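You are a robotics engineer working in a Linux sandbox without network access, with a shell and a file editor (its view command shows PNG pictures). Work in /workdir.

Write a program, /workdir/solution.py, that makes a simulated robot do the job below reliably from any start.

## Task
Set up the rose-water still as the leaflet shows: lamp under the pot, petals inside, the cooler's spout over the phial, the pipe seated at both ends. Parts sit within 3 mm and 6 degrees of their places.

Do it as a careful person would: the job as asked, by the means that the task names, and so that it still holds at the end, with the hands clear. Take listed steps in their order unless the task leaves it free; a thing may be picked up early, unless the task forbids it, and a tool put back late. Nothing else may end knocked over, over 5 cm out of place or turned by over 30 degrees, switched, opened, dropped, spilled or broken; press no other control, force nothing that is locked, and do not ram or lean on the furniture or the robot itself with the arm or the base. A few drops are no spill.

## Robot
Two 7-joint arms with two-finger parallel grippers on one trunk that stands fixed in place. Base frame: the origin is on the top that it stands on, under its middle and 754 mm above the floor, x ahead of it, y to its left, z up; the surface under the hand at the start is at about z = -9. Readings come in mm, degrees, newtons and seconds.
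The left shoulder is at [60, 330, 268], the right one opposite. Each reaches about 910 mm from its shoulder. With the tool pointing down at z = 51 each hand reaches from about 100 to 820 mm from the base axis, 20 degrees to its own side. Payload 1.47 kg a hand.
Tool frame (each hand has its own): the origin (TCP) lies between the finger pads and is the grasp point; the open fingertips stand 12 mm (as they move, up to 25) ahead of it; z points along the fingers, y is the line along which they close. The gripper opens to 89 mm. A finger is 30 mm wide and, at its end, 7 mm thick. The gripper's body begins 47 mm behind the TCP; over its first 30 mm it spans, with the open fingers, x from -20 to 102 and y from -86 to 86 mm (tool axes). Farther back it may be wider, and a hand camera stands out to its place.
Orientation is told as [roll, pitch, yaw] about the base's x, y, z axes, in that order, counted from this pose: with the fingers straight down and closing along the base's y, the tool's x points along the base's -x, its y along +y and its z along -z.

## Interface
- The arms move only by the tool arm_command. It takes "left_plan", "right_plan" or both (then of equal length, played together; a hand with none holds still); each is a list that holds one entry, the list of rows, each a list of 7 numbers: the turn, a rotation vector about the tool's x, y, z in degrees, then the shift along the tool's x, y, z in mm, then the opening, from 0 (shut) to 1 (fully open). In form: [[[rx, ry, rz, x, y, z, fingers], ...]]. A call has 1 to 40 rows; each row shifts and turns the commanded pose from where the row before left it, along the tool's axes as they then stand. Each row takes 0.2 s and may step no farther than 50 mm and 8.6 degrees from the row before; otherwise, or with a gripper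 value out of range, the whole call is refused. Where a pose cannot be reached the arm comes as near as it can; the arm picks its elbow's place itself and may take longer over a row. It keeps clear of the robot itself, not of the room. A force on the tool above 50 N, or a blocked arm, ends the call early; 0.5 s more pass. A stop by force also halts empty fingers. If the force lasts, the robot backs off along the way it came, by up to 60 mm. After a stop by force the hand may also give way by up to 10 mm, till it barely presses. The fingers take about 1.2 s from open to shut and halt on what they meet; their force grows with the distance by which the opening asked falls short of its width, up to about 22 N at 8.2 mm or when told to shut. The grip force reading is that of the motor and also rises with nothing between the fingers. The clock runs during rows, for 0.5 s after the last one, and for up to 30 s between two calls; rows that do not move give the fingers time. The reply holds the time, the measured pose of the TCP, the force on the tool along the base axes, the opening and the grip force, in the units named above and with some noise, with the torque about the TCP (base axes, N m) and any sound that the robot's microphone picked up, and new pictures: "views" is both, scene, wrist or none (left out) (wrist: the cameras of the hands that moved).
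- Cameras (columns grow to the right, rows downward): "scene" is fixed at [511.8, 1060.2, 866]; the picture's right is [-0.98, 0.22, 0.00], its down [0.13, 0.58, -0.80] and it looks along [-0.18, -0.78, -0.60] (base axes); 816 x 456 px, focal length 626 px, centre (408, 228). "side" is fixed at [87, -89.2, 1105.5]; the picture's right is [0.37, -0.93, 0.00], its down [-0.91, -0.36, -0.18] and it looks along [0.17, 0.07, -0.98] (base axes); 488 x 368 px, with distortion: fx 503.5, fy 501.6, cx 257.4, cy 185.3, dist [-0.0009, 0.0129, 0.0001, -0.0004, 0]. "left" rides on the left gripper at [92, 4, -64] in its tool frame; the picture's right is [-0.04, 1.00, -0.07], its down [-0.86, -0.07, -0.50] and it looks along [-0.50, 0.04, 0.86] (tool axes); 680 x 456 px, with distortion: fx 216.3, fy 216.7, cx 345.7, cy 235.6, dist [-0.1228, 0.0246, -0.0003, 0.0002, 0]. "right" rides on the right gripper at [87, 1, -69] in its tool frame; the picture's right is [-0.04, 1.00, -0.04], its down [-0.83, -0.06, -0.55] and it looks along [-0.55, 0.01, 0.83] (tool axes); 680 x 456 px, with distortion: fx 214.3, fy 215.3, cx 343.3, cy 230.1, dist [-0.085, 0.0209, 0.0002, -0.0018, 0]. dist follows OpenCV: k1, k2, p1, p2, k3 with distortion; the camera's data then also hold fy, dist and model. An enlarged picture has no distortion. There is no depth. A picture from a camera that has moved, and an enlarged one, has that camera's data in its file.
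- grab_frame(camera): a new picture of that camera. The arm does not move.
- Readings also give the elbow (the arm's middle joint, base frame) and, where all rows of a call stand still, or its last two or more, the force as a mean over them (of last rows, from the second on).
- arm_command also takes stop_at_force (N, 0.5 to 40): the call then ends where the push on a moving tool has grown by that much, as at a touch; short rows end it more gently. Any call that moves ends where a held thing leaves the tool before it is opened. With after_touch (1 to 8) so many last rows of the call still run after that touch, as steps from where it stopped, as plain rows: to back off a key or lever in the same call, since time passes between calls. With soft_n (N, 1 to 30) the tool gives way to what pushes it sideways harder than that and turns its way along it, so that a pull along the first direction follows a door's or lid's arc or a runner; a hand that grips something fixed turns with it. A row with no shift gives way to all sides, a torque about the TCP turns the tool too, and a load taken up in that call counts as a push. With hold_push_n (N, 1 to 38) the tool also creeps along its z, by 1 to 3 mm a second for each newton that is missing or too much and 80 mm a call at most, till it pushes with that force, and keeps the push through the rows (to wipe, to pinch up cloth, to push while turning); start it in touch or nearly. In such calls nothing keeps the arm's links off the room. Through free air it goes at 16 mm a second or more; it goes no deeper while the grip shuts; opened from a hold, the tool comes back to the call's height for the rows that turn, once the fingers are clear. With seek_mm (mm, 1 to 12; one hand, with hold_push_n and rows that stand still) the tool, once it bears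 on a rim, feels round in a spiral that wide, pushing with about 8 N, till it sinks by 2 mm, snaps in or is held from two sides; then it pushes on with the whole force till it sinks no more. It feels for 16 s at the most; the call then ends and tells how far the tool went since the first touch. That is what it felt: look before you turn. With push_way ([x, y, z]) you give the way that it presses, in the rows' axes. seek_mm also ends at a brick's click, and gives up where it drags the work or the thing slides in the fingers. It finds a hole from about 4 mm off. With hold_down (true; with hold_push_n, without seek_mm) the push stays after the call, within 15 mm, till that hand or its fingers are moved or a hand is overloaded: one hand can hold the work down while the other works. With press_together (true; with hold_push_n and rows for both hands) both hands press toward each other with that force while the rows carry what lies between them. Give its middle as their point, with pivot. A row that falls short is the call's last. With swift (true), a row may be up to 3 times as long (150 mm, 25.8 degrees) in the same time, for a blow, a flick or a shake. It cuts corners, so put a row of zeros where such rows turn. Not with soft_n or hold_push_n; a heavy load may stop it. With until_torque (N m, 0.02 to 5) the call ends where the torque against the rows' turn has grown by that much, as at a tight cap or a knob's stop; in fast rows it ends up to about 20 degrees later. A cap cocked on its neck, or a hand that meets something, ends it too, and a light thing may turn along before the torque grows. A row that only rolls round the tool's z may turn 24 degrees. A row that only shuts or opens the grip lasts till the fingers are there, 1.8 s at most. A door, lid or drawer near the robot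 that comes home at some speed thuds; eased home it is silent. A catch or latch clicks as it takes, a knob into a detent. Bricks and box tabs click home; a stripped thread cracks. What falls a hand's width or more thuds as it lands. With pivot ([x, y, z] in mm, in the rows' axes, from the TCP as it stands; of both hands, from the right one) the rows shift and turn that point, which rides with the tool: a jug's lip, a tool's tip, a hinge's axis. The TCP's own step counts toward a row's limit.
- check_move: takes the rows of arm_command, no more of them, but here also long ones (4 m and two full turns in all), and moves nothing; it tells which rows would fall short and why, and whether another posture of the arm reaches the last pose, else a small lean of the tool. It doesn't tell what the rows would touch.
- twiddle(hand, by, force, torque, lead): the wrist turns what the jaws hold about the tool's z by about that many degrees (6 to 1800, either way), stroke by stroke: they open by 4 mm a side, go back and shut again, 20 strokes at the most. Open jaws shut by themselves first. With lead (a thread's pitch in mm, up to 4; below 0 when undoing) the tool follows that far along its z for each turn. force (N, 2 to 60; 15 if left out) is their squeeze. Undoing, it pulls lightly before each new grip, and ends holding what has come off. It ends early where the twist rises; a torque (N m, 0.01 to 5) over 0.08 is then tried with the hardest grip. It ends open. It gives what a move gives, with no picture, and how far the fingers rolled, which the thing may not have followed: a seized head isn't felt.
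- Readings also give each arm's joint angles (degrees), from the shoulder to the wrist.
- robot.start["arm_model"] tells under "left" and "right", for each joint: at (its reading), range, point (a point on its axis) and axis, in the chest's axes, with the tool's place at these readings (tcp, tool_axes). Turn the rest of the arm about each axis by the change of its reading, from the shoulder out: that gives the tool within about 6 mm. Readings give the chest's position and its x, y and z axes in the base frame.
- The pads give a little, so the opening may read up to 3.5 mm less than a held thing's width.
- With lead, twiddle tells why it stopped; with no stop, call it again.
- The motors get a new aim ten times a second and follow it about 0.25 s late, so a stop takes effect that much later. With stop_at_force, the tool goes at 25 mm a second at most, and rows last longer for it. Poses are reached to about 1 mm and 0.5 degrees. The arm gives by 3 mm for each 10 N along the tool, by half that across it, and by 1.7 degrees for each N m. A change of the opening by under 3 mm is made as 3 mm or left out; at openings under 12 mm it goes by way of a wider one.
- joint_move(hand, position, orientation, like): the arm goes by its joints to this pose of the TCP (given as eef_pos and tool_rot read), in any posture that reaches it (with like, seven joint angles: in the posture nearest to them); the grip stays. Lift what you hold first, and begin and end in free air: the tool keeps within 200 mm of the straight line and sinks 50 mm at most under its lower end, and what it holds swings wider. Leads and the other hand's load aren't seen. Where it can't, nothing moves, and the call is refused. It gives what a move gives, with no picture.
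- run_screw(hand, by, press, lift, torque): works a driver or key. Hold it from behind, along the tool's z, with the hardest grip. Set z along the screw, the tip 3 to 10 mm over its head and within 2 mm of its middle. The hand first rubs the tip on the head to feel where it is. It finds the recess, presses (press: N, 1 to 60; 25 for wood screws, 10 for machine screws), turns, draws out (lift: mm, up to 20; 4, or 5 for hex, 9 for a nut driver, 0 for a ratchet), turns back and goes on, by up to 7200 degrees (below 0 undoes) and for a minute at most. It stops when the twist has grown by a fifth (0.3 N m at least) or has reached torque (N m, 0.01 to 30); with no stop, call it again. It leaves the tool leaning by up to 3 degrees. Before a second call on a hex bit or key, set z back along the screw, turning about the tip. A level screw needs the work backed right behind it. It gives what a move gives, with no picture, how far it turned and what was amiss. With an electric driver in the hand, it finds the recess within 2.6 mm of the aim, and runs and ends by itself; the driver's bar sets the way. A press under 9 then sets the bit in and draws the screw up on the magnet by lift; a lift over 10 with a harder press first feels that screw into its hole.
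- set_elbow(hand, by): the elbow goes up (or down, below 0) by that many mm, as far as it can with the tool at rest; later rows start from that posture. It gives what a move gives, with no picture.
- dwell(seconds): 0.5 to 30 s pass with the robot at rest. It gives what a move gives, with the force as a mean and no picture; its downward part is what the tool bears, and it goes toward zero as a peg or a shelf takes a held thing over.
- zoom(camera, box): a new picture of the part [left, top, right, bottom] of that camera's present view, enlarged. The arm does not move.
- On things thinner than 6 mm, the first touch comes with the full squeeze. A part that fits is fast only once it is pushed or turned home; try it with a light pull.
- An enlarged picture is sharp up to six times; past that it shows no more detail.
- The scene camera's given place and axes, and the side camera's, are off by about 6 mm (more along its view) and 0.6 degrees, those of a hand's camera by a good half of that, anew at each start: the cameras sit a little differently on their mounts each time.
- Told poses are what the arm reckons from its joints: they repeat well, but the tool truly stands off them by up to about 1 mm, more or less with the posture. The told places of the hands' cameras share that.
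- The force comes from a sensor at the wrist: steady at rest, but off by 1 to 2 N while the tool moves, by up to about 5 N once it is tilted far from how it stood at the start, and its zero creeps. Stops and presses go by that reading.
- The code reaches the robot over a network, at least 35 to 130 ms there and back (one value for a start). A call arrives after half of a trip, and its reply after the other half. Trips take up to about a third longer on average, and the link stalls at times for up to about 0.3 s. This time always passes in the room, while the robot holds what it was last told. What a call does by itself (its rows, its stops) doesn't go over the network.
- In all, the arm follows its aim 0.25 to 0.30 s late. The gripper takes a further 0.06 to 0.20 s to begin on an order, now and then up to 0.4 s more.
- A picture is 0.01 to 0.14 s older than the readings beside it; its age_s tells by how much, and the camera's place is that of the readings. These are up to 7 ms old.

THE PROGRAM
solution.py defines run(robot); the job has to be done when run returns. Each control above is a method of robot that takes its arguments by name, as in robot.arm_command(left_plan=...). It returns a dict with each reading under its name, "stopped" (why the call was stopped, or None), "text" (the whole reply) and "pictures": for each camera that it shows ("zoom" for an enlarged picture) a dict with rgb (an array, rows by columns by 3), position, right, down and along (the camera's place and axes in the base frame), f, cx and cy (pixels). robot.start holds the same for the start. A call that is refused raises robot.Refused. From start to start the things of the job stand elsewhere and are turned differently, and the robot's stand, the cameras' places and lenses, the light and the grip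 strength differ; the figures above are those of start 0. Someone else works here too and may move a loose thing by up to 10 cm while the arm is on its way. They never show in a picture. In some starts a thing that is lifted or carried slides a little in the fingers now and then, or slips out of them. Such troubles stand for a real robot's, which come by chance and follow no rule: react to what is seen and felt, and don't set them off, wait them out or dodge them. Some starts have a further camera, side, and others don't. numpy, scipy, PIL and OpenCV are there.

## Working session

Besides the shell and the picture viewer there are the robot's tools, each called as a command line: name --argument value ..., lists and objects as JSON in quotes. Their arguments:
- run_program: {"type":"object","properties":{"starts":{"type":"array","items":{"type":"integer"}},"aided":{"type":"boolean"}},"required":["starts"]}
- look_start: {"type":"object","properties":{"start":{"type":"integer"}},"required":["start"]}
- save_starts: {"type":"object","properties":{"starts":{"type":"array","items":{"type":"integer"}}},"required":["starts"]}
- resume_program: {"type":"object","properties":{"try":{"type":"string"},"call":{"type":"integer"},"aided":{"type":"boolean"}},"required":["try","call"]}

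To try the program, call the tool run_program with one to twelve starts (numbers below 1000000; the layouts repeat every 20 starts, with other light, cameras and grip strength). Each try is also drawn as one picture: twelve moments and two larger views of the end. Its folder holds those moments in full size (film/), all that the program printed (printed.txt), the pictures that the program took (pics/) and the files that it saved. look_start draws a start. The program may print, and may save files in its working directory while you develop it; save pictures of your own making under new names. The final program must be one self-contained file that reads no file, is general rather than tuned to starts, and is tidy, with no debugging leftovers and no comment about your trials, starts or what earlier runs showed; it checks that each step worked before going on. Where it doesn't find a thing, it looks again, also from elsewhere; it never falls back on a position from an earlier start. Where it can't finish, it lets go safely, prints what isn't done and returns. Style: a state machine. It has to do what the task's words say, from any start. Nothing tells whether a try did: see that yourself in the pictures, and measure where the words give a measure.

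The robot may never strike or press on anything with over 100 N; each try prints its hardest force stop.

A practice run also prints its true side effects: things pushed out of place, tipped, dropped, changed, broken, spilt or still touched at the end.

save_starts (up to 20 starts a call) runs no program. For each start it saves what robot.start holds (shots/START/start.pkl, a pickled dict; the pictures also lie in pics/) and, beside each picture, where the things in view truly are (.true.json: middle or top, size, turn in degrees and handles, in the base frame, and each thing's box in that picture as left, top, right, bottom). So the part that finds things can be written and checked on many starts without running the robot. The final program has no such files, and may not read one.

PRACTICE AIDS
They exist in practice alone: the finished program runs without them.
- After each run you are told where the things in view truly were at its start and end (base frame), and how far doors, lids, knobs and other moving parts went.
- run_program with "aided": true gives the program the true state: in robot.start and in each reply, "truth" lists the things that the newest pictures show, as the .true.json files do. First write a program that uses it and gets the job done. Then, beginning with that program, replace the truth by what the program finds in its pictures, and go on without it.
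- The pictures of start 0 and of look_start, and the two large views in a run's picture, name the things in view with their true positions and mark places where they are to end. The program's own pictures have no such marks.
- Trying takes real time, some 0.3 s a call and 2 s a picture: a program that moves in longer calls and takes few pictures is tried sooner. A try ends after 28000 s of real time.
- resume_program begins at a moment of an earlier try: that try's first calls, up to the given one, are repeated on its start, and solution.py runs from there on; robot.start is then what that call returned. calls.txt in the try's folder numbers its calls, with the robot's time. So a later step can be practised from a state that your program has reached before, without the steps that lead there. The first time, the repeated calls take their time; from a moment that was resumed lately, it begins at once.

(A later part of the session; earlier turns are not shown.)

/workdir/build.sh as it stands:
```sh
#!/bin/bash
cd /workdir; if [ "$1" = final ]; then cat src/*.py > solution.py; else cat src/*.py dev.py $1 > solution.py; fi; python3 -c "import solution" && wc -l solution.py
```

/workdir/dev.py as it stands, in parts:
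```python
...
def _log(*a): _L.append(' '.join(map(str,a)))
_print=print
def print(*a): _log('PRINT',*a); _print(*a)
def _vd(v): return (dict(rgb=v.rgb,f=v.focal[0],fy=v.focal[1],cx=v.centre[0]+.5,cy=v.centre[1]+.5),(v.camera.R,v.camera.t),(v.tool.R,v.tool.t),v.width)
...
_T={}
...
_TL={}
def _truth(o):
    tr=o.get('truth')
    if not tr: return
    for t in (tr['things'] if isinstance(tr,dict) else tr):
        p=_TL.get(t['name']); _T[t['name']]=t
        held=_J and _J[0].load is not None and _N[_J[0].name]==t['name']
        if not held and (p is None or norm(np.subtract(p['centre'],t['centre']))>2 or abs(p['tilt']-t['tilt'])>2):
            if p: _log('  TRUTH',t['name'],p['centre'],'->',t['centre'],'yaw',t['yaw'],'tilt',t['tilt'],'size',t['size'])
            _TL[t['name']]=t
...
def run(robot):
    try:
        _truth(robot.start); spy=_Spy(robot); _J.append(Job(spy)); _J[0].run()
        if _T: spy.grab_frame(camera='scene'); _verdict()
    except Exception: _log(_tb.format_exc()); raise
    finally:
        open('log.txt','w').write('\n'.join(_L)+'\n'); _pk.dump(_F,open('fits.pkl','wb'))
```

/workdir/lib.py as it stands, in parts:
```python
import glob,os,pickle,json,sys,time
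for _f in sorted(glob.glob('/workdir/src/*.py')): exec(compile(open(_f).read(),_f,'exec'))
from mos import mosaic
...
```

run_program --starts '[60,61,62,63,64,65,66,67,68,69,70,71]' --aided true

```text
start 60: the program crashed; ended at 127 s after 65 calls; force stops 0; side effects: none; picture: runs/011_start60/film.png
truly, at the start (base frame, mm): still stand middle [229.0, -32.0, 36.0], turned 23.0 degrees; spirit lamp middle [215.0, 384.0, 13.0], turned -113.0 degrees; blue phial middle [186.0, -383.0, 25.0], turned 62.0 degrees; copper still pot middle [430.0, 298.0, 48.0], turned 5.0 degrees; petal basket middle [299.0, 215.0, 30.0], turned -140.0 degrees; onion dome middle [373.0, 179.0, 31.0], turned -57.0 degrees; coil cooler middle [283.0, -237.0, 54.0], turned 145.0 degrees; swan-neck pipe middle [421.0, -333.0, 32.0], turned -91.0 degrees; still leaflet middle [618.0, -35.0, 114.0], turned -89.0 degrees; pipe board middle [336.0, -331.0, 8.0], turned -91.0 degrees; pot board middle [357.0, 254.0, -5.0], turned -93.0 degrees
truly, at the end (base frame, mm): still stand middle [229.0, -32.0, 36.0], turned 23.0 degrees; spirit lamp middle [215.0, 384.0, 13.0], turned -113.0 degrees; blue phial middle [186.0, -383.0, 25.0], turned 62.0 degrees; copper still pot middle [430.0, 298.0, 48.0], turned 5.0 degrees; petal basket middle [299.0, 215.0, 30.0], turned -140.0 degrees; onion dome middle [373.0, 179.0, 31.0], turned -57.0 degrees; coil cooler middle [283.0, -237.0, 54.0], turned 145.0 degrees; swan-neck pipe middle [421.0, -333.0, 32.0], turned -91.0 degrees; pot board middle [357.0, 254.0, -5.0], turned -93.0 degrees; small yellow t-shirt middle [614.0, 339.0, 23.0], its own corners (two of the hem, then the upper outer ends) [[693.0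, 341.0, -8.0], [621.0, 335.0, -8.0], [567.0, 439.0, -8.0], [667.0, 261.0, -8.0]], the middle of its top edge [531.0, 363.0, -4.0], 20% lying open
Traceback (most recent call last):
  File "solution.py", line 1600, in run
    _truth(robot.start); spy=_Spy(robot); _J.append(Job(spy)); _J[0].run()
                                                               ~~~~~~~~~^^
  File "solution.py", line 1088, in run
    state = getattr(self, "do_" + state.name.lower())()
  File "solution.py", line 1595, in _w
    _log(f'== {_k[3:].upper()} {s.name} t={_clock[0]} real={_tm.time()-_T0:.0f}'); return _o(s)
                                                                                          ~~^^^
  File "solution.py", line 1338, in do_survey
    self.pin_down(thing)
    ~~~~~~~~~~~~~^^^^^^^
  File "solution.py", line 1238, in pin_down
    views = self.views_of(thing.points, margin=25)
  File "solution.py", line 1220, in views_of
    if self.travel(arm, tool):
       ~~~~~~~~~~~^^^^^^^^^^^
  File "solution.py", line 1173, in travel
    if not arm.swing(top):
           ~~~~~~~~~^^^^^
  File "solution.py", line 1537, in _s
    r=_swing(s,t); _log('  swing',s.name[0],t.t.round(),'' if r else 'FAILED',s.joints.round()); return r
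  File "solution.py", line 846, in swing
    self.note(self.robot.dwell(seconds=0.5))
              ~~~~~~~~~~~~~~~~^^^^^^^^^^^^^
  File "solution.py", line 1555, in call
    _truth(o)
    ~~~~~~^^^
  File "solution.py", line 1567, in _truth
    if not held and (p is None or norm(np.subtract(p['centre'],t['centre']))>2 or abs(p['tilt']-t['tilt'])>2):
                                                                                      ~^^^^^^^^
KeyError: 'tilt'

start 61: the program crashed; ended at 142 s after 72 calls; force stops 0; side effects: none; picture: runs/011_start61/film.png
truly, at the start (base frame, mm): still stand middle [256.0, 149.0, 37.0], turned -4.0 degrees; spirit lamp middle [267.0, 550.0, 18.0], turned -4.0 degrees; blue phial middle [140.0, -208.0, 23.0], turned -67.0 degrees; copper still pot middle [406.0, 535.0, 50.0], turned 124.0 degrees; petal basket middle [258.0, 391.0, 31.0], turned -47.0 degrees; onion dome middle [366.0, 395.0, 32.0], turned 69.0 degrees; coil cooler middle [292.0, -96.0, 56.0], turned -9.0 degrees; swan-neck pipe middle [385.0, -119.0, 33.0], turned -90.0 degrees; still leaflet middle [579.0, 155.0, 123.0], turned -96.0 degrees; pipe board middle [298.0, -120.0, 9.0], turned -90.0 degrees; pot board middle [346.0, 484.0, -5.0], turned -99.0 degrees; small yellow t-shirt middle [612.0, 536.0, 23.0], its own corners (two of the hem, then the upper outer ends) [[692.0, 533.0, -7.0], [619.0, 532.0, -7.0], [572.0, 639.0, -8.0], [660.0, 454.0, -8.0]], the middle of its top edge [531.0, 566.0, -4.0], 20% lying open
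truly, at the end (base frame, mm): still stand middle [256.0, 149.0, 37.0], turned -4.0 degrees; spirit lamp middle [267.0, 550.0, 18.0], turned -4.0 degrees; blue phial middle [140.0, -208.0, 23.0], turned -67.0 degrees; copper still pot middle [406.0, 535.0, 50.0], turned 124.0 degrees; petal basket middle [258.0, 391.0, 31.0], turned -47.0 degrees; onion dome middle [366.0, 395.0, 32.0], turned 69.0 degrees; coil cooler middle [292.0, -96.0, 56.0], turned -9.0 degrees; swan-neck pipe middle [385.0, -119.0, 33.0], turned -90.0 degrees; pot board middle [346.0, 484.0, -5.0], turned -99.0 degrees; small yellow t-shirt middle [612.0, 536.0, 23.0], its own corners (two of the hem, then the upper outer ends) [[692.0, 533.0, -7.0], [619.0, 532.0, -7.0], [572.0, 639.0, -8.0], [660.0, 454.0, -8.0]], the middle of its top edge [531.0, 566.0, -4.0], 20% lying open
Traceback (most recent call last):
  File "solution.py", line 1600, in run
    _truth(robot.start); spy=_Spy(robot); _J.append(Job(spy)); _J[0].run()
                                                               ~~~~~~~~~^^
  File "solution.py", line 1088, in run
    state = getattr(self, "do_" + state.name.lower())()
  File "solution.py", line 1595, in _w
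    _log(f'== {_k[3:].upper()} {s.name} t={_clock[0]} real={_tm.time()-_T0:.0f}'); return _o(s)
                                                                                          ~~^^^
  File "solution.py", line 1366, in do_approach
    if self.travel(arm, tool.shifted(lift * way_out(tool))) and arm.can_follow([tool]):
       ~~~~~~~~~~~^^^^^^^^^^^^^^^^^^^^^^^^^^^^^^^^^^^^^^^^^
  File "solution.py", line 1173, in travel
    if not arm.swing(top):
           ~~~~~~~~~^^^^^
  File "solution.py", line 1537, in _s
    r=_swing(s,t); _log('  swing',s.name[0],t.t.round(),'' if r else 'FAILED',s.joints.round()); return r
  File "solution.py", line 842, in swing
    self.note(self.robot.joint_move(hand=self.name, position=tool.t.tolist(),
              ~~~~~~~~~~~~~~~~~~~~~^^^^^^^^^^^^^^^^^^^^^^^^^^^^^^^^^^^^^^^^^^
  File "solution.py", line 1555, in call
    _truth(o)
    ~~~~~~^^^
  File "solution.py", line 1567, in _truth
    if not held and (p is None or norm(np.subtract(p['centre'],t['centre']))>2 or abs(p['tilt']-t['tilt'])>2):
                                                                                      ~^^^^^^^^
KeyError: 'tilt'

start 62: the program crashed; ended at 22 s after 14 calls; force stops 0; side effects: none; picture: runs/011_start62/film.png
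truly, at the start (base frame, mm): still stand middle [278.0, -35.0, 41.0], turned -174.0 degrees; spirit lamp middle [183.0, 429.0, 22.0], turned 109.0 degrees; blue phial middle [226.0, -277.0, 34.0], turned 113.0 degrees; copper still pot middle [308.0, 490.0, 49.0], turned 12.0 degrees; petal basket middle [234.0, 340.0, 35.0], turned 40.0 degrees; onion dome middle [322.0, 352.0, 36.0], turned -110.0 degrees; coil cooler middle [347.0, -149.0, 59.0], turned 106.0 degrees; swan-neck pipe middle [429.0, -221.0, 37.0], turned -87.0 degrees; pipe board middle [345.0, -226.0, 13.0], turned -87.0 degrees; still leaflet middle [583.0, 85.0, 119.0], turned -89.0 degrees; pot board middle [291.0, 351.0, 0.0], turned -86.0 degrees
truly, at the end (base frame, mm): still stand middle [278.0, -35.0, 41.0], turned -174.0 degrees; spirit lamp middle [183.0, 429.0, 22.0], turned 109.0 degrees; blue phial middle [226.0, -277.0, 34.0], turned 113.0 degrees; copper still pot middle [308.0, 490.0, 49.0], turned 12.0 degrees; petal basket middle [234.0, 340.0, 35.0], turned 40.0 degrees; onion dome middle [322.0, 352.0, 36.0], turned -110.0 degrees; coil cooler middle [347.0, -149.0, 59.0], turned 106.0 degrees; swan-neck pipe middle [429.0, -221.0, 37.0], turned -87.0 degrees; pot board middle [291.0, 351.0, 0.0], turned -86.0 degrees; small yellow t-shirt middle [548.0, 465.0, 28.0], its own corners (two of the hem, then the upper outer ends) [[626.0, 475.0, -2.0], [555.0, 462.0, -2.0], [491.0, 560.0, -3.0], [608.0, 392.0, -3.0]], the middle of its top edge [462.0, 481.0, 1.0], 20% lying open
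Traceback (most recent call last):
  File "solution.py", line 1600, in run
    _truth(robot.start); spy=_Spy(robot); _J.append(Job(spy)); _J[0].run()
                                                               ~~~~~~~~~^^
  File "solution.py", line 1088, in run
    state = getattr(self, "do_" + state.name.lower())()
  File "solution.py", line 1595, in _w
    _log(f'== {_k[3:].upper()} {s.name} t={_clock[0]} real={_tm.time()-_T0:.0f}'); return _o(s)
                                                                                          ~~^^^
  File "solution.py", line 1316, in do_prepare
    self.travel(arm, arm.viewpoint(spot, 0 * X, 360))
    ~~~~~~~~~~~^^^^^^^^^^^^^^^^^^^^^^^^^^^^^^^^^^^^^^
  File "solution.py", line 1173, in travel
    if not arm.swing(top):
           ~~~~~~~~~^^^^^
  File "solution.py", line 1537, in _s
    r=_swing(s,t); _log('  swing',s.name[0],t.t.round(),'' if r else 'FAILED',s.joints.round()); return r
  File "solution.py", line 846, in swing
    self.note(self.robot.dwell(seconds=0.5))
              ~~~~~~~~~~~~~~~~^^^^^^^^^^^^^
  File "solution.py", line 1555, in call
    _truth(o)
    ~~~~~~^^^
  File "solution.py", line 1567, in _truth
    if not held and (p is None or norm(np.subtract(p['centre'],t['centre']))>2 or abs(p['tilt']-t['tilt'])>2):
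                                                                                      ~^^^^^^^^
KeyError: 'tilt'

start 63: the program crashed; ended at 1 s after 1 calls; force stops 0; side effects: none; picture: runs/011_start63/film.png
truly, at the start (base frame, mm): still stand middle [236.0, 65.0, 40.0], turned 166.0 degrees; spirit lamp middle [272.0, 514.0, 21.0], turned 85.0 degrees; blue phial middle [303.0, -277.0, 34.0], turned -158.0 degrees; copper still pot middle [379.0, 545.0, 50.0], turned -99.0 degrees; petal basket middle [293.0, 316.0, 35.0], turned -156.0 degrees; onion dome middle [342.0, 335.0, 36.0], turned -131.0 degrees; coil cooler middle [330.0, -179.0, 59.0], turned -65.0 degrees; swan-neck pipe middle [414.0, -182.0, 37.0], turned -84.0 degrees; still leaflet middle [587.0, 92.0, 121.0], turned -93.0 degrees; pot board middle [304.0, 420.0, -2.0], turned -91.0 degrees; small yellow t-shirt middle [568.0, 498.0, 26.0], its own corners (two of the hem, then the upper outer ends) [[646.0, 506.0, -5.0], [575.0, 495.0, -5.0], [514.0, 595.0, -5.0], [626.0, 424.0, -5.0]], the middle of its top edge [483.0, 517.0, -1.0], 20% lying open; pipe board middle [327.0, -191.0, 12.0], turned -84.0 degrees
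truly, at the end (base frame, mm): still stand middle [236.0, 65.0, 40.0], turned 166.0 degrees; spirit lamp middle [272.0, 514.0, 21.0], turned 85.0 degrees; blue phial middle [303.0, -277.0, 34.0], turned -158.0 degrees; copper still pot middle [379.0, 545.0, 50.0], turned -99.0 degrees; petal basket middle [293.0, 316.0, 35.0], turned -156.0 degrees; onion dome middle [342.0, 335.0, 36.0], turned -131.0 degrees; coil cooler middle [330.0, -179.0, 59.0], turned -65.0 degrees; swan-neck pipe middle [414.0, -182.0, 37.0], turned -84.0 degrees; still leaflet middle [587.0, 92.0, 121.0], turned -93.0 degrees; pot board middle [304.0, 420.0, -2.0], turned -91.0 degrees; small yellow t-shirt middle [568.0, 498.0, 26.0], its own corners (two of the hem, then the upper outer ends) [[646.0, 506.0, -5.0], [575.0, 495.0, -5.0], [514.0, 595.0, -5.0], [626.0, 424.0, -5.0]], the middle of its top edge [483.0, 517.0, -1.0], 20% lying open; pipe board middle [327.0, -191.0, 12.0], turned -84.0 degrees
Traceback (most recent call last):
  File "solution.py", line 1600, in run
    _truth(robot.start); spy=_Spy(robot); _J.append(Job(spy)); _J[0].run()
                                                               ~~~~~~~~~^^
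  File "solution.py", line 1088, in run
    state = getattr(self, "do_" + state.name.lower())()
  File "solution.py", line 1595, in _w
    _log(f'== {_k[3:].upper()} {s.name} t={_clock[0]} real={_tm.time()-_T0:.0f}'); return _o(s)
                                                                                          ~~^^^
  File "solution.py", line 1311, in do_prepare
    self.park(arm)
    ~~~~~~~~~^^^^^
  File "solution.py", line 1159, in park
    self.rise()
    ~~~~~~~~~^^
  File "solution.py", line 1154, in rise
    self.move([tool.shifted(min(70, top.t[2] - tool.t[2]) * way_out(tool)), top])
    ~~~~~~~~~^^^^^^^^^^^^^^^^^^^^^^^^^^^^^^^^^^^^^^^^^^^^^^^^^^^^^^^^^^^^^^^^^^^^
  File "solution.py", line 1141, in move
    stopped = self.arm.follow(poses, **options)
  File "solution.py", line 1532, in _f
    r=_follow(s,poses,*a,**k)
  File "solution.py", line 823, in follow
    stopped = self.note(self.robot.arm_command(**{self.name + "_plan": [rows[first:first + 40]]}, **options))
                        ~~~~~~~~~~~~~~~~~~~~~~^^^^^^^^^^^^^^^^^^^^^^^^^^^^^^^^^^^^^^^^^^^^^^^^^^^^^^^^^^^^^^
  File "solution.py", line 1555, in call
    _truth(o)
    ~~~~~~^^^
  File "solution.py", line 1567, in _truth
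    if not held and (p is None or norm(np.subtract(p['centre'],t['centre']))>2 or abs(p['tilt']-t['tilt'])>2):
                                                                                      ~^^^^^^^^
KeyError: 'tilt'

start 64: the program crashed; ended at 70 s after 48 calls; force stops 0; side effects: none; picture: runs/011_start64/film.png
truly, at the start (base frame, mm): still stand middle [327.0, 74.0, 39.0], turned 161.0 degrees; spirit lamp middle [262.0, 478.0, 20.0], turned -94.0 degrees; blue phial middle [189.0, -321.0, 24.0], turned 85.0 degrees; copper still pot middle [451.0, 488.0, 51.0], turned -117.0 degrees; petal basket middle [314.0, 382.0, 33.0], turned 59.0 degrees; onion dome middle [340.0, 288.0, 34.0], turned -65.0 degrees; coil cooler middle [316.0, -150.0, 57.0], turned -171.0 degrees; swan-neck pipe middle [423.0, -211.0, 35.0], turned -88.0 degrees; pipe board middle [338.0, -213.0, 11.0], turned -88.0 degrees; pot board middle [352.0, 389.0, -3.0], turned -91.0 degrees; still leaflet middle [617.0, 66.0, 125.0], turned -93.0 degrees; small yellow t-shirt middle [622.0, 452.0, 25.0], its own corners (two of the hem, then the upper outer ends) [[702.0, 454.0, -5.0], [629.0, 448.0, -5.0], [577.0, 552.0, -6.0], [675.0, 373.0, -6.0]], the middle of its top edge [540.0, 477.0, -2.0], 20% lying open
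truly, at the end (base frame, mm): still stand middle [327.0, 74.0, 39.0], turned 161.0 degrees; spirit lamp middle [262.0, 478.0, 20.0], turned -94.0 degrees; blue phial middle [189.0, -321.0, 24.0], turned 85.0 degrees; copper still pot middle [451.0, 488.0, 51.0], turned -117.0 degrees; petal basket middle [314.0, 382.0, 33.0], turned 59.0 degrees; onion dome middle [340.0, 288.0, 34.0], turned -65.0 degrees; coil cooler middle [316.0, -150.0, 57.0], turned -171.0 degrees; swan-neck pipe middle [423.0, -211.0, 35.0], turned -88.0 degrees; pot board middle [352.0, 389.0, -3.0], turned -91.0 degrees; still leaflet middle [617.0, 66.0, 125.0], turned -93.0 degrees; small yellow t-shirt middle [622.0, 452.0, 25.0], its own corners (two of the hem, then the upper outer ends) [[702.0, 454.0, -5.0], [629.0, 448.0, -5.0], [577.0, 552.0, -6.0], [675.0, 373.0, -6.0]], the middle of its top edge [540.0, 477.0, -2.0], 20% lying open
Traceback (most recent call last):
  File "solution.py", line 1600, in run
    _truth(robot.start); spy=_Spy(robot); _J.append(Job(spy)); _J[0].run()
                                                               ~~~~~~~~~^^
  File "solution.py", line 1088, in run
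    state = getattr(self, "do_" + state.name.lower())()
  File "solution.py", line 1595, in _w
    _log(f'== {_k[3:].upper()} {s.name} t={_clock[0]} real={_tm.time()-_T0:.0f}'); return _o(s)
                                                                                          ~~^^^
  File "solution.py", line 1334, in do_survey
    self.measure_stand(thing)
    ~~~~~~~~~~~~~~~~~~^^^^^^^
  File "solution.py", line 1248, in measure_stand
    x, quality = match(stand, self.views_of(stand.points), [], (3, 3, 5, 0.1, 0.1, 1.5, 0.025), 12)
                              ~~~~~~~~~~~~~^^^^^^^^^^^^^^
  File "solution.py", line 1220, in views_of
    if self.travel(arm, tool):
       ~~~~~~~~~~~^^^^^^^^^^^
  File "solution.py", line 1173, in travel
    if not arm.swing(top):
           ~~~~~~~~~^^^^^
  File "solution.py", line 1537, in _s
    r=_swing(s,t); _log('  swing',s.name[0],t.t.round(),'' if r else 'FAILED',s.joints.round()); return r
  File "solution.py", line 842, in swing
    self.note(self.robot.joint_move(hand=self.name, position=tool.t.tolist(),
              ~~~~~~~~~~~~~~~~~~~~~^^^^^^^^^^^^^^^^^^^^^^^^^^^^^^^^^^^^^^^^^^
  File "solution.py", line 1555, in call
    _truth(o)
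    ~~~~~~^^^
  File "solution.py", line 1567, in _truth
    if not held and (p is None or norm(np.subtract(p['centre'],t['centre']))>2 or abs(p['tilt']-t['tilt'])>2):
                                                                                      ~^^^^^^^^
KeyError: 'tilt'

start 65: the program crashed; ended at 106 s after 61 calls; force stops 0; side effects: none; picture: runs/011_start65/film.png
truly, at the start (base frame, mm): still stand middle [321.0, 4.0, 37.0], turned 156.0 degrees; spirit lamp middle [219.0, 417.0, 19.0], turned -142.0 degrees; blue phial middle [303.0, -307.0, 31.0], turned 60.0 degrees; copper still pot middle [440.0, 415.0, 50.0], turned 90.0 degrees; petal basket middle [246.0, 295.0, 32.0], turned -144.0 degrees; onion dome middle [362.0, 282.0, 33.0], turned -11.0 degrees; coil cooler middle [332.0, -204.0, 56.0], turned -26.0 degrees; swan-neck pipe middle [398.0, -238.0, 34.0], turned -98.0 degrees; still leaflet middle [613.0, 38.0, 116.0], turned -90.0 degrees; pipe board middle [314.0, -226.0, 10.0], turned -98.0 degrees; pot board middle [361.0, 378.0, -3.0], turned -96.0 degrees; small yellow t-shirt middle [622.0, 441.0, 25.0], its own corners (two of the hem, then the upper outer ends) [[701.0, 440.0, -6.0], [628.0, 437.0, -6.0], [579.0, 542.0, -6.0], [671.0, 360.0, -6.0]], the middle of its top edge [539.0, 469.0, -2.0], 20% lying open
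truly, at the end (base frame, mm): still stand middle [321.0, 4.0, 37.0], turned 156.0 degrees; spirit lamp middle [219.0, 417.0, 19.0], turned -142.0 degrees; blue phial middle [303.0, -307.0, 31.0], turned 60.0 degrees; copper still pot middle [440.0, 415.0, 50.0], turned 90.0 degrees; petal basket middle [246.0, 295.0, 32.0], turned -144.0 degrees; onion dome middle [362.0, 282.0, 33.0], turned -11.0 degrees; coil cooler middle [332.0, -204.0, 56.0], turned -26.0 degrees; swan-neck pipe middle [398.0, -238.0, 34.0], turned -98.0 degrees; pot board middle [361.0, 378.0, -3.0], turned -96.0 degrees; small yellow t-shirt middle [622.0, 441.0, 25.0], its own corners (two of the hem, then the upper outer ends) [[701.0, 440.0, -6.0], [628.0, 437.0, -6.0], [579.0, 542.0, -6.0], [671.0, 360.0, -6.0]], the middle of its top edge [539.0, 469.0, -2.0], 20% lying open
Traceback (most recent call last):
  File "solution.py", line 1600, in run
    _truth(robot.start); spy=_Spy(robot); _J.append(Job(spy)); _J[0].run()
                                                               ~~~~~~~~~^^
  File "solution.py", line 1088, in run
    state = getattr(self, "do_" + state.name.lower())()
  File "solution.py", line 1595, in _w
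    _log(f'== {_k[3:].upper()} {s.name} t={_clock[0]} real={_tm.time()-_T0:.0f}'); return _o(s)
                                                                                          ~~^^^
  File "solution.py", line 1366, in do_approach
    if self.travel(arm, tool.shifted(lift * way_out(tool))) and arm.can_follow([tool]):
       ~~~~~~~~~~~^^^^^^^^^^^^^^^^^^^^^^^^^^^^^^^^^^^^^^^^^
  File "solution.py", line 1179, in travel
    self.move(descent)
    ~~~~~~~~~^^^^^^^^^
  File "solution.py", line 1141, in move
    stopped = self.arm.follow(poses, **options)
  File "solution.py", line 1532, in _f
    r=_follow(s,poses,*a,**k)
  File "solution.py", line 823, in follow
    stopped = self.note(self.robot.arm_command(**{self.name + "_plan": [rows[first:first + 40]]}, **options))
                        ~~~~~~~~~~~~~~~~~~~~~~^^^^^^^^^^^^^^^^^^^^^^^^^^^^^^^^^^^^^^^^^^^^^^^^^^^^^^^^^^^^^^
  File "solution.py", line 1555, in call
    _truth(o)
    ~~~~~~^^^
  File "solution.py", line 1567, in _truth
    if not held and (p is None or norm(np.subtract(p['centre'],t['centre']))>2 or abs(p['tilt']-t['tilt'])>2):
                                                                                      ~^^^^^^^^
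KeyError: 'tilt'

start 66: the program crashed; ended at 23 s after 13 calls; force stops 0; side effects: none; picture: runs/011_start66/film.png
truly, at the start (base frame, mm): still stand middle [214.0, 130.0, 42.0], turned 89.0 degrees; spirit lamp middle [213.0, 504.0, 24.0], turned 81.0 degrees; blue phial middle [215.0, -335.0, 15.0], turned 180.0 degrees; copper still pot middle [372.0, 531.0, 55.0], turned 156.0 degrees; petal basket middle [210.0, 386.0, 37.0], turned 96.0 degrees; onion dome middle [303.0, 345.0, 38.0], turned 110.0 degrees; coil cooler middle [284.0, -96.0, 62.0], turned 157.0 degrees; swan-neck pipe middle [406.0, -160.0, 39.0], turned -83.0 degrees; still leaflet middle [588.0, 203.0, 121.0], turned -86.0 degrees; small yellow t-shirt middle [541.0, 519.0, 28.0], its own corners (two of the hem, then the upper outer ends) [[620.0, 529.0, -3.0], [548.0, 516.0, -3.0], [485.0, 614.0, -3.0], [601.0, 446.0, -3.0]], the middle of its top edge [456.0, 535.0, 1.0], 20% lying open; pot board middle [275.0, 436.0, 0.0], turned -79.0 degrees; pipe board middle [319.0, -170.0, 14.0], turned -83.0 degrees
truly, at the end (base frame, mm): still stand middle [214.0, 130.0, 42.0], turned 89.0 degrees; spirit lamp middle [213.0, 504.0, 24.0], turned 81.0 degrees; blue phial middle [215.0, -335.0, 15.0], turned 180.0 degrees; copper still pot middle [372.0, 531.0, 55.0], turned 156.0 degrees; petal basket middle [210.0, 386.0, 37.0], turned 96.0 degrees; onion dome middle [303.0, 345.0, 38.0], turned 110.0 degrees; coil cooler middle [284.0, -96.0, 62.0], turned 157.0 degrees; swan-neck pipe middle [406.0, -160.0, 39.0], turned -83.0 degrees; pot board middle [275.0, 436.0, 0.0], turned -79.0 degrees; still leaflet middle [588.0, 203.0, 121.0], turned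 -86.0 degrees; small yellow t-shirt middle [541.0, 519.0, 28.0], its own corners (two of the hem, then the upper outer ends) [[620.0, 529.0, -3.0], [548.0, 516.0, -3.0], [485.0, 614.0, -3.0], [601.0, 446.0, -3.0]], the middle of its top edge [456.0, 535.0, 1.0], 20% lying open
Traceback (most recent call last):
  File "solution.py", line 1600, in run
    _truth(robot.start); spy=_Spy(robot); _J.append(Job(spy)); _J[0].run()
                                                               ~~~~~~~~~^^
  File "solution.py", line 1088, in run
    state = getattr(self, "do_" + state.name.lower())()
  File "solution.py", line 1595, in _w
    _log(f'== {_k[3:].upper()} {s.name} t={_clock[0]} real={_tm.time()-_T0:.0f}'); return _o(s)
                                                                                          ~~^^^
  File "solution.py", line 1316, in do_prepare
    self.travel(arm, arm.viewpoint(spot, 0 * X, 360))
    ~~~~~~~~~~~^^^^^^^^^^^^^^^^^^^^^^^^^^^^^^^^^^^^^^
  File "solution.py", line 1173, in travel
    if not arm.swing(top):
           ~~~~~~~~~^^^^^
  File "solution.py", line 1537, in _s
    r=_swing(s,t); _log('  swing',s.name[0],t.t.round(),'' if r else 'FAILED',s.joints.round()); return r
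  File "solution.py", line 842, in swing
    self.note(self.robot.joint_move(hand=self.name, position=tool.t.tolist(),
              ~~~~~~~~~~~~~~~~~~~~~^^^^^^^^^^^^^^^^^^^^^^^^^^^^^^^^^^^^^^^^^^
  File "solution.py", line 1555, in call
    _truth(o)
    ~~~~~~^^^
  File "solution.py", line 1567, in _truth
    if not held and (p is None or norm(np.subtract(p['centre'],t['centre']))>2 or abs(p['tilt']-t['tilt'])>2):
                                                                                      ~^^^^^^^^
KeyError: 'tilt'

start 67: the program crashed; ended at 121 s after 61 calls; force stops 0; side effects: none; picture: runs/011_start67/film.png
truly, at the start (base frame, mm): still stand middle [291.0, 122.0, 43.0], turned -143.0 degrees; spirit lamp middle [264.0, 516.0, 25.0], turned 141.0 degrees; blue phial middle [204.0, -261.0, 37.0], turned 165.0 degrees; copper still pot middle [415.0, 451.0, 56.0], turned 2.0 degrees; petal basket middle [216.0, 330.0, 38.0], turned 44.0 degrees; onion dome middle [264.0, 430.0, 39.0], turned 30.0 degrees; coil cooler middle [326.0, -130.0, 61.0], turned 65.0 degrees; swan-neck pipe middle [406.0, -190.0, 40.0], turned -92.0 degrees; still leaflet middle [586.0, 171.0, 123.0], turned -90.0 degrees; pot board middle [325.0, 421.0, 3.0], turned -92.0 degrees; pipe board middle [322.0, -187.0, 16.0], turned -92.0 degrees; small yellow t-shirt middle [600.0, 490.0, 30.0], its own corners (two of the hem, then the upper outer ends) [[679.0, 491.0, 0.0], [606.0, 486.0, 0.0], [555.0, 591.0, 0.0], [651.0, 411.0, 0.0]], the middle of its top edge [517.0, 517.0, 4.0], 20% lying open
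truly, at the end (base frame, mm): still stand middle [291.0, 122.0, 43.0], turned -143.0 degrees; spirit lamp middle [264.0, 516.0, 25.0], turned 141.0 degrees; blue phial middle [204.0, -261.0, 37.0], turned 165.0 degrees; copper still pot middle [415.0, 451.0, 56.0], turned 2.0 degrees; petal basket middle [216.0, 330.0, 38.0], turned 44.0 degrees; onion dome middle [264.0, 430.0, 39.0], turned 30.0 degrees; coil cooler middle [326.0, -130.0, 61.0], turned 65.0 degrees; swan-neck pipe middle [406.0, -190.0, 40.0], turned -92.0 degrees; pot board middle [325.0, 421.0, 3.0], turned -92.0 degrees; still leaflet middle [586.0, 171.0, 123.0], turned -90.0 degrees; small yellow t-shirt middle [600.0, 490.0, 30.0], its own corners (two of the hem, then the upper outer ends) [[679.0, 491.0, 0.0], [606.0, 486.0, 0.0], [555.0, 591.0, 0.0], [651.0, 411.0, 0.0]], the middle of its top edge [517.0, 517.0, 4.0], 20% lying open
Traceback (most recent call last):
  File "solution.py", line 1600, in run
    _truth(robot.start); spy=_Spy(robot); _J.append(Job(spy)); _J[0].run()
                                                               ~~~~~~~~~^^
  File "solution.py", line 1088, in run
    state = getattr(self, "do_" + state.name.lower())()
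  File "solution.py", line 1595, in _w
    _log(f'== {_k[3:].upper()} {s.name} t={_clock[0]} real={_tm.time()-_T0:.0f}'); return _o(s)
                                                                                          ~~^^^
  File "solution.py", line 1351, in do_locate
    self.pin_down(self.things[self.name])
    ~~~~~~~~~~~~~^^^^^^^^^^^^^^^^^^^^^^^^
  File "solution.py", line 1238, in pin_down
    views = self.views_of(thing.points, margin=25)
  File "solution.py", line 1220, in views_of
    if self.travel(arm, tool):
       ~~~~~~~~~~~^^^^^^^^^^^
  File "solution.py", line 1173, in travel
    if not arm.swing(top):
           ~~~~~~~~~^^^^^
  File "solution.py", line 1537, in _s
    r=_swing(s,t); _log('  swing',s.name[0],t.t.round(),'' if r else 'FAILED',s.joints.round()); return r
  File "solution.py", line 842, in swing
    self.note(self.robot.joint_move(hand=self.name, position=tool.t.tolist(),
              ~~~~~~~~~~~~~~~~~~~~~^^^^^^^^^^^^^^^^^^^^^^^^^^^^^^^^^^^^^^^^^^
  File "solution.py", line 1555, in call
    _truth(o)
    ~~~~~~^^^
  File "solution.py", line 1567, in _truth
    if not held and (p is None or norm(np.subtract(p['centre'],t['centre']))>2 or abs(p['tilt']-t['tilt'])>2):
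                                                                                      ~^^^^^^^^
KeyError: 'tilt'

start 68: the program crashed; ended at 21 s after 14 calls; force stops 0; side effects: none; picture: runs/011_start68/film.png
truly, at the start (base frame, mm): still stand middle [272.0, 41.0, 46.0], turned -128.0 degrees; spirit lamp middle [231.0, 412.0, 28.0], turned 128.0 degrees; blue phial middle [242.0, -404.0, 32.0], turned 121.0 degrees; copper still pot middle [352.0, 401.0, 59.0], turned -152.0 degrees; petal basket middle [248.0, 310.0, 41.0], turned -145.0 degrees; onion dome middle [341.0, 265.0, 42.0], turned 88.0 degrees; coil cooler middle [277.0, -225.0, 65.0], turned 114.0 degrees; swan-neck pipe middle [358.0, -250.0, 42.0], turned -89.0 degrees; still leaflet middle [572.0, 64.0, 132.0], turned -95.0 degrees; pipe board middle [271.0, -252.0, 18.0], turned -89.0 degrees; pot board middle [316.0, 342.0, 4.0], turned -87.0 degrees
truly, at the end (base frame, mm): still stand middle [272.0, 41.0, 46.0], turned -128.0 degrees; spirit lamp middle [231.0, 412.0, 28.0], turned 128.0 degrees; blue phial middle [242.0, -404.0, 32.0], turned 121.0 degrees; copper still pot middle [352.0, 401.0, 59.0], turned -152.0 degrees; petal basket middle [248.0, 310.0, 41.0], turned -145.0 degrees; onion dome middle [341.0, 265.0, 42.0], turned 88.0 degrees; coil cooler middle [277.0, -225.0, 65.0], turned 114.0 degrees; swan-neck pipe middle [358.0, -250.0, 42.0], turned -89.0 degrees; pot board middle [316.0, 342.0, 4.0], turned -87.0 degrees; small yellow t-shirt middle [587.0, 394.0, 32.0], its own corners (two of the hem, then the upper outer ends) [[666.0, 394.0, 1.0], [593.0, 390.0, 1.0], [543.0, 495.0, 1.0], [637.0, 314.0, 1.0]], the middle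 of its top edge [504.0, 421.0, 5.0], 20% lying open
Traceback (most recent call last):
  File "solution.py", line 1600, in run
    _truth(robot.start); spy=_Spy(robot); _J.append(Job(spy)); _J[0].run()
                                                               ~~~~~~~~~^^
  File "solution.py", line 1088, in run
    state = getattr(self, "do_" + state.name.lower())()
  File "solution.py", line 1595, in _w
    _log(f'== {_k[3:].upper()} {s.name} t={_clock[0]} real={_tm.time()-_T0:.0f}'); return _o(s)
                                                                                          ~~^^^
  File "solution.py", line 1316, in do_prepare
    self.travel(arm, arm.viewpoint(spot, 0 * X, 360))
    ~~~~~~~~~~~^^^^^^^^^^^^^^^^^^^^^^^^^^^^^^^^^^^^^^
  File "solution.py", line 1173, in travel
    if not arm.swing(top):
           ~~~~~~~~~^^^^^
  File "solution.py", line 1537, in _s
    r=_swing(s,t); _log('  swing',s.name[0],t.t.round(),'' if r else 'FAILED',s.joints.round()); return r
  File "solution.py", line 846, in swing
    self.note(self.robot.dwell(seconds=0.5))
              ~~~~~~~~~~~~~~~~^^^^^^^^^^^^^
  File "solution.py", line 1555, in call
    _truth(o)
    ~~~~~~^^^
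  File "solution.py", line 1567, in _truth
    if not held and (p is None or norm(np.subtract(p['centre'],t['centre']))>2 or abs(p['tilt']-t['tilt'])>2):
                                                                                      ~^^^^^^^^
KeyError: 'tilt'

start 69: the program crashed; ended at 1 s after 1 calls; force stops 0; side effects: none; picture: runs/011_start69/film.png
truly, at the start (base frame, mm): still stand middle [260.0, -180.0, 43.0], turned 6.0 degrees; spirit lamp middle [172.0, 136.0, 25.0], turned -112.0 degrees; blue phial middle [264.0, -567.0, 29.0], turned -68.0 degrees; copper still pot middle [281.0, 273.0, 56.0], turned -70.0 degrees; petal basket middle [229.0, 73.0, 38.0], turned -9.0 degrees; onion dome middle [317.0, 143.0, 39.0], turned 95.0 degrees; coil cooler middle [326.0, -377.0, 61.0], turned -107.0 degrees; swan-neck pipe middle [441.0, -422.0, 39.0], turned -87.0 degrees; still leaflet middle [592.0, -91.0, 130.0], turned -85.0 degrees; pipe board middle [355.0, -426.0, 15.0], turned -87.0 degrees; pot board middle [272.0, 180.0, 2.0], turned -78.0 degrees; small yellow t-shirt middle [535.0, 277.0, 30.0], its own corners (two of the hem, then the upper outer ends) [[613.0, 290.0, -1.0], [543.0, 274.0, -1.0], [475.0, 369.0, -1.0], [598.0, 207.0, -1.0]], the middle of its top edge [450.0, 290.0, 3.0], 20% lying open
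truly, at the end (base frame, mm): still stand middle [260.0, -180.0, 43.0], turned 6.0 degrees; spirit lamp middle [172.0, 136.0, 25.0], turned -112.0 degrees; blue phial middle [264.0, -567.0, 29.0], turned -68.0 degrees; copper still pot middle [281.0, 273.0, 56.0], turned -70.0 degrees; petal basket middle [229.0, 73.0, 38.0], turned -9.0 degrees; onion dome middle [317.0, 143.0, 39.0], turned 95.0 degrees; coil cooler middle [326.0, -377.0, 61.0], turned -107.0 degrees; swan-neck pipe middle [441.0, -422.0, 39.0], turned -87.0 degrees; still leaflet middle [592.0, -91.0, 130.0], turned -85.0 degrees; pipe board middle [355.0, -426.0, 15.0], turned -87.0 degrees; pot board middle [272.0, 180.0, 2.0], turned -78.0 degrees; small yellow t-shirt middle [535.0, 277.0, 30.0], its own corners (two of the hem, then the upper outer ends) [[613.0, 290.0, -1.0], [543.0, 274.0, -1.0], [475.0, 369.0, -1.0], [598.0, 207.0, -1.0]], the middle of its top edge [450.0, 290.0, 3.0], 20% lying open
Traceback (most recent call last):
  File "solution.py", line 1600, in run
    _truth(robot.start); spy=_Spy(robot); _J.append(Job(spy)); _J[0].run()
                                                               ~~~~~~~~~^^
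  File "solution.py", line 1088, in run
    state = getattr(self, "do_" + state.name.lower())()
  File "solution.py", line 1595, in _w
    _log(f'== {_k[3:].upper()} {s.name} t={_clock[0]} real={_tm.time()-_T0:.0f}'); return _o(s)
                                                                                          ~~^^^
  File "solution.py", line 1311, in do_prepare
    self.park(arm)
    ~~~~~~~~~^^^^^
  File "solution.py", line 1159, in park
    self.rise()
    ~~~~~~~~~^^
  File "solution.py", line 1154, in rise
    self.move([tool.shifted(min(70, top.t[2] - tool.t[2]) * way_out(tool)), top])
    ~~~~~~~~~^^^^^^^^^^^^^^^^^^^^^^^^^^^^^^^^^^^^^^^^^^^^^^^^^^^^^^^^^^^^^^^^^^^^
  File "solution.py", line 1141, in move
    stopped = self.arm.follow(poses, **options)
  File "solution.py", line 1532, in _f
    r=_follow(s,poses,*a,**k)
  File "solution.py", line 823, in follow
    stopped = self.note(self.robot.arm_command(**{self.name + "_plan": [rows[first:first + 40]]}, **options))
                        ~~~~~~~~~~~~~~~~~~~~~~^^^^^^^^^^^^^^^^^^^^^^^^^^^^^^^^^^^^^^^^^^^^^^^^^^^^^^^^^^^^^^
  File "solution.py", line 1555, in call
    _truth(o)
    ~~~~~~^^^
  File "solution.py", line 1567, in _truth
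    if not held and (p is None or norm(np.subtract(p['centre'],t['centre']))>2 or abs(p['tilt']-t['tilt'])>2):
                                                                                      ~^^^^^^^^
KeyError: 'tilt'

start 70: the program crashed; ended at 21 s after 13 calls; force stops 0; side effects: none; picture: runs/011_start70/film.png
truly, at the start (base frame, mm): still stand middle [362.0, 17.0, 44.0], turned 106.0 degrees; spirit lamp middle [259.0, 412.0, 26.0], turned 52.0 degrees; blue phial middle [202.0, -344.0, 37.0], turned 176.0 degrees; copper still pot middle [407.0, 404.0, 56.0], turned -80.0 degrees; petal basket middle [242.0, 301.0, 38.0], turned 76.0 degrees; onion dome middle [359.0, 282.0, 39.0], turned 106.0 degrees; coil cooler middle [284.0, -204.0, 62.0], turned -87.0 degrees; swan-neck pipe middle [382.0, -277.0, 40.0], turned -92.0 degrees; still leaflet middle [584.0, -30.0, 124.0], turned -96.0 degrees; pipe board middle [297.0, -274.0, 16.0], turned -92.0 degrees; pot board middle [342.0, 337.0, 3.0], turned -97.0 degrees; small yellow t-shirt middle [600.0, 374.0, 31.0], its own corners (two of the hem, then the upper outer ends) [[679.0, 374.0, 1.0], [606.0, 370.0, 1.0], [556.0, 476.0, 0.0], [650.0, 294.0, 0.0]], the middle of its top edge [517.0, 402.0, 4.0], 20% lying open
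truly, at the end (base frame, mm): still stand middle [362.0, 17.0, 44.0], turned 106.0 degrees; spirit lamp middle [259.0, 412.0, 26.0], turned 52.0 degrees; blue phial middle [202.0, -344.0, 37.0], turned 176.0 degrees; copper still pot middle [407.0, 404.0, 56.0], turned -80.0 degrees; petal basket middle [242.0, 301.0, 38.0], turned 76.0 degrees; onion dome middle [359.0, 282.0, 39.0], turned 106.0 degrees; coil cooler middle [284.0, -204.0, 62.0], turned -87.0 degrees; swan-neck pipe middle [382.0, -277.0, 40.0], turned -92.0 degrees; pot board middle [342.0, 337.0, 3.0], turned -97.0 degrees; small yellow t-shirt middle [600.0, 374.0, 31.0], its own corners (two of the hem, then the upper outer ends) [[679.0, 374.0, 1.0], [606.0, 370.0, 1.0], [556.0, 476.0, 0.0], [650.0, 294.0, 0.0]], the middle of its top edge [517.0, 402.0, 4.0], 20% lying open
Traceback (most recent call last):
  File "solution.py", line 1600, in run
    _truth(robot.start); spy=_Spy(robot); _J.append(Job(spy)); _J[0].run()
                                                               ~~~~~~~~~^^
  File "solution.py", line 1088, in run
    state = getattr(self, "do_" + state.name.lower())()
  File "solution.py", line 1595, in _w
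    _log(f'== {_k[3:].upper()} {s.name} t={_clock[0]} real={_tm.time()-_T0:.0f}'); return _o(s)
                                                                                          ~~^^^
  File "solution.py", line 1316, in do_prepare
    self.travel(arm, arm.viewpoint(spot, 0 * X, 360))
    ~~~~~~~~~~~^^^^^^^^^^^^^^^^^^^^^^^^^^^^^^^^^^^^^^
  File "solution.py", line 1173, in travel
    if not arm.swing(top):
           ~~~~~~~~~^^^^^
  File "solution.py", line 1537, in _s
    r=_swing(s,t); _log('  swing',s.name[0],t.t.round(),'' if r else 'FAILED',s.joints.round()); return r
  File "solution.py", line 842, in swing
    self.note(self.robot.joint_move(hand=self.name, position=tool.t.tolist(),
              ~~~~~~~~~~~~~~~~~~~~~^^^^^^^^^^^^^^^^^^^^^^^^^^^^^^^^^^^^^^^^^^
  File "solution.py", line 1555, in call
    _truth(o)
    ~~~~~~^^^
  File "solution.py", line 1567, in _truth
    if not held and (p is None or norm(np.subtract(p['centre'],t['centre']))>2 or abs(p['tilt']-t['tilt'])>2):
                                                                                      ~^^^^^^^^
KeyError: 'tilt'

start 71: the program crashed; ended at 67 s after 45 calls; force stops 0; side effects: none; picture: runs/011_start71/film.png
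truly, at the start (base frame, mm): still stand middle [336.0, 88.0, 45.0], turned -156.0 degrees; spirit lamp middle [217.0, 466.0, 26.0], turned 37.0 degrees; blue phial middle [275.0, -370.0, 31.0], turned 82.0 degrees; copper still pot middle [403.0, 463.0, 58.0], turned 127.0 degrees; petal basket middle [234.0, 323.0, 39.0], turned 1.0 degrees; onion dome middle [392.0, 296.0, 40.0], turned -92.0 degrees; coil cooler middle [347.0, -172.0, 64.0], turned -46.0 degrees; swan-neck pipe middle [451.0, -193.0, 41.0], turned -83.0 degrees; still leaflet middle [628.0, 136.0, 124.0], turned -86.0 degrees; pipe board middle [365.0, -203.0, 17.0], turned -83.0 degrees; pot board middle [338.0, 387.0, 3.0], turned -94.0 degrees; small yellow t-shirt middle [604.0, 453.0, 31.0], its own corners (two of the hem, then the upper outer ends) [[683.0, 459.0, 1.0], [611.0, 450.0, 1.0], [553.0, 551.0, 0.0], [660.0, 377.0, 0.0]], the middle of its top edge [519.0, 474.0, 4.0], 20% lying open
truly, at the end (base frame, mm): still stand middle [336.0, 88.0, 45.0], turned -156.0 degrees; spirit lamp middle [217.0, 466.0, 26.0], turned 37.0 degrees; blue phial middle [275.0, -370.0, 31.0], turned 82.0 degrees; copper still pot middle [403.0, 463.0, 58.0], turned 127.0 degrees; petal basket middle [234.0, 323.0, 39.0], turned 1.0 degrees; onion dome middle [392.0, 296.0, 40.0], turned -92.0 degrees; coil cooler middle [347.0, -172.0, 64.0], turned -46.0 degrees; swan-neck pipe middle [451.0, -193.0, 41.0], turned -83.0 degrees; pot board middle [338.0, 387.0, 3.0], turned -94.0 degrees; still leaflet middle [628.0, 136.0, 124.0], turned -86.0 degrees; small yellow t-shirt middle [604.0, 453.0, 31.0], its own corners (two of the hem, then the upper outer ends) [[683.0, 459.0, 1.0], [611.0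, 450.0, 1.0], [553.0, 551.0, 0.0], [660.0, 377.0, 0.0]], the middle of its top edge [519.0, 474.0, 4.0], 20% lying open
Traceback (most recent call last):
  File "solution.py", line 1600, in run
    _truth(robot.start); spy=_Spy(robot); _J.append(Job(spy)); _J[0].run()
                                                               ~~~~~~~~~^^
  File "solution.py", line 1088, in run
    state = getattr(self, "do_" + state.name.lower())()
  File "solution.py", line 1595, in _w
    _log(f'== {_k[3:].upper()} {s.name} t={_clock[0]} real={_tm.time()-_T0:.0f}'); return _o(s)
                                                                                          ~~^^^
  File "solution.py", line 1334, in do_survey
    self.measure_stand(thing)
    ~~~~~~~~~~~~~~~~~~^^^^^^^
  File "solution.py", line 1248, in measure_stand
    x, quality = match(stand, self.views_of(stand.points), [], (3, 3, 5, 0.1, 0.1, 1.5, 0.025), 12)
                              ~~~~~~~~~~~~~^^^^^^^^^^^^^^
  File "solution.py", line 1220, in views_of
    if self.travel(arm, tool):
       ~~~~~~~~~~~^^^^^^^^^^^
  File "solution.py", line 1173, in travel
    if not arm.swing(top):
           ~~~~~~~~~^^^^^
  File "solution.py", line 1537, in _s
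    r=_swing(s,t); _log('  swing',s.name[0],t.t.round(),'' if r else 'FAILED',s.joints.round()); return r
  File "solution.py", line 842, in swing
    self.note(self.robot.joint_move(hand=self.name, position=tool.t.tolist(),
              ~~~~~~~~~~~~~~~~~~~~~^^^^^^^^^^^^^^^^^^^^^^^^^^^^^^^^^^^^^^^^^^
  File "solution.py", line 1555, in call
    _truth(o)
    ~~~~~~^^^
  File "solution.py", line 1567, in _truth
    if not held and (p is None or norm(np.subtract(p['centre'],t['centre']))>2 or abs(p['tilt']-t['tilt'])>2):
                                                                                      ~^^^^^^^^
KeyError: 'tilt'
```

```bash
cd /workdir && python3 - <<'E'
def sub(f,a,b):
    s=open(f).read(); assert s.count(a)==1,(f,a,s.count(a)); open(f,'w').write(s.replace(a,b))
f='dev.py'
sub(f,"        p=_TL.get(t['name']); _T[t['name']]=t\n","        if not all(k in t for k in ('tilt','yaw','size','centre')): continue\n        p=_TL.get(t['name']); _T[t['name']]=t\n")
sub(f,"except Exception: _log(_tb.format_exc()); raise","except Exception: _log('CRASH',_tb.format_exc()); _print('CRASH')")
sub(f,"def print(*a): _log('PRINT',*a); _print(*a)","def print(*a): _log('PRINT',*a)")
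E
cat > sub.py <<'E'
def sub(f,a,b):
    f='/workdir/'+f if '/' in f or f=='dev.py' else __import__('glob').glob(f'/workdir/src/*_{f}.py')[0]
    s=open(f).read(); assert s.count(a)==1,(f,a,s.count(a)); open(f,'w').write(s.replace(a,b))
E
cat > rep.sh <<'E'
#!/bin/bash
cd /workdir; for d in runs/$1_*; do echo "## $d"; grep -E "^PRINT|VERDICT|CRASH|REFUSED|Error" $d/log.txt | cut -c1-170 | uniq -c | sed 's/^ *1 //' | head -${2:-14}; done
E
chmod +x rep.sh; ./build.sh; rm -rf runs/011_*/pics
```

```text
1605 solution.py
```

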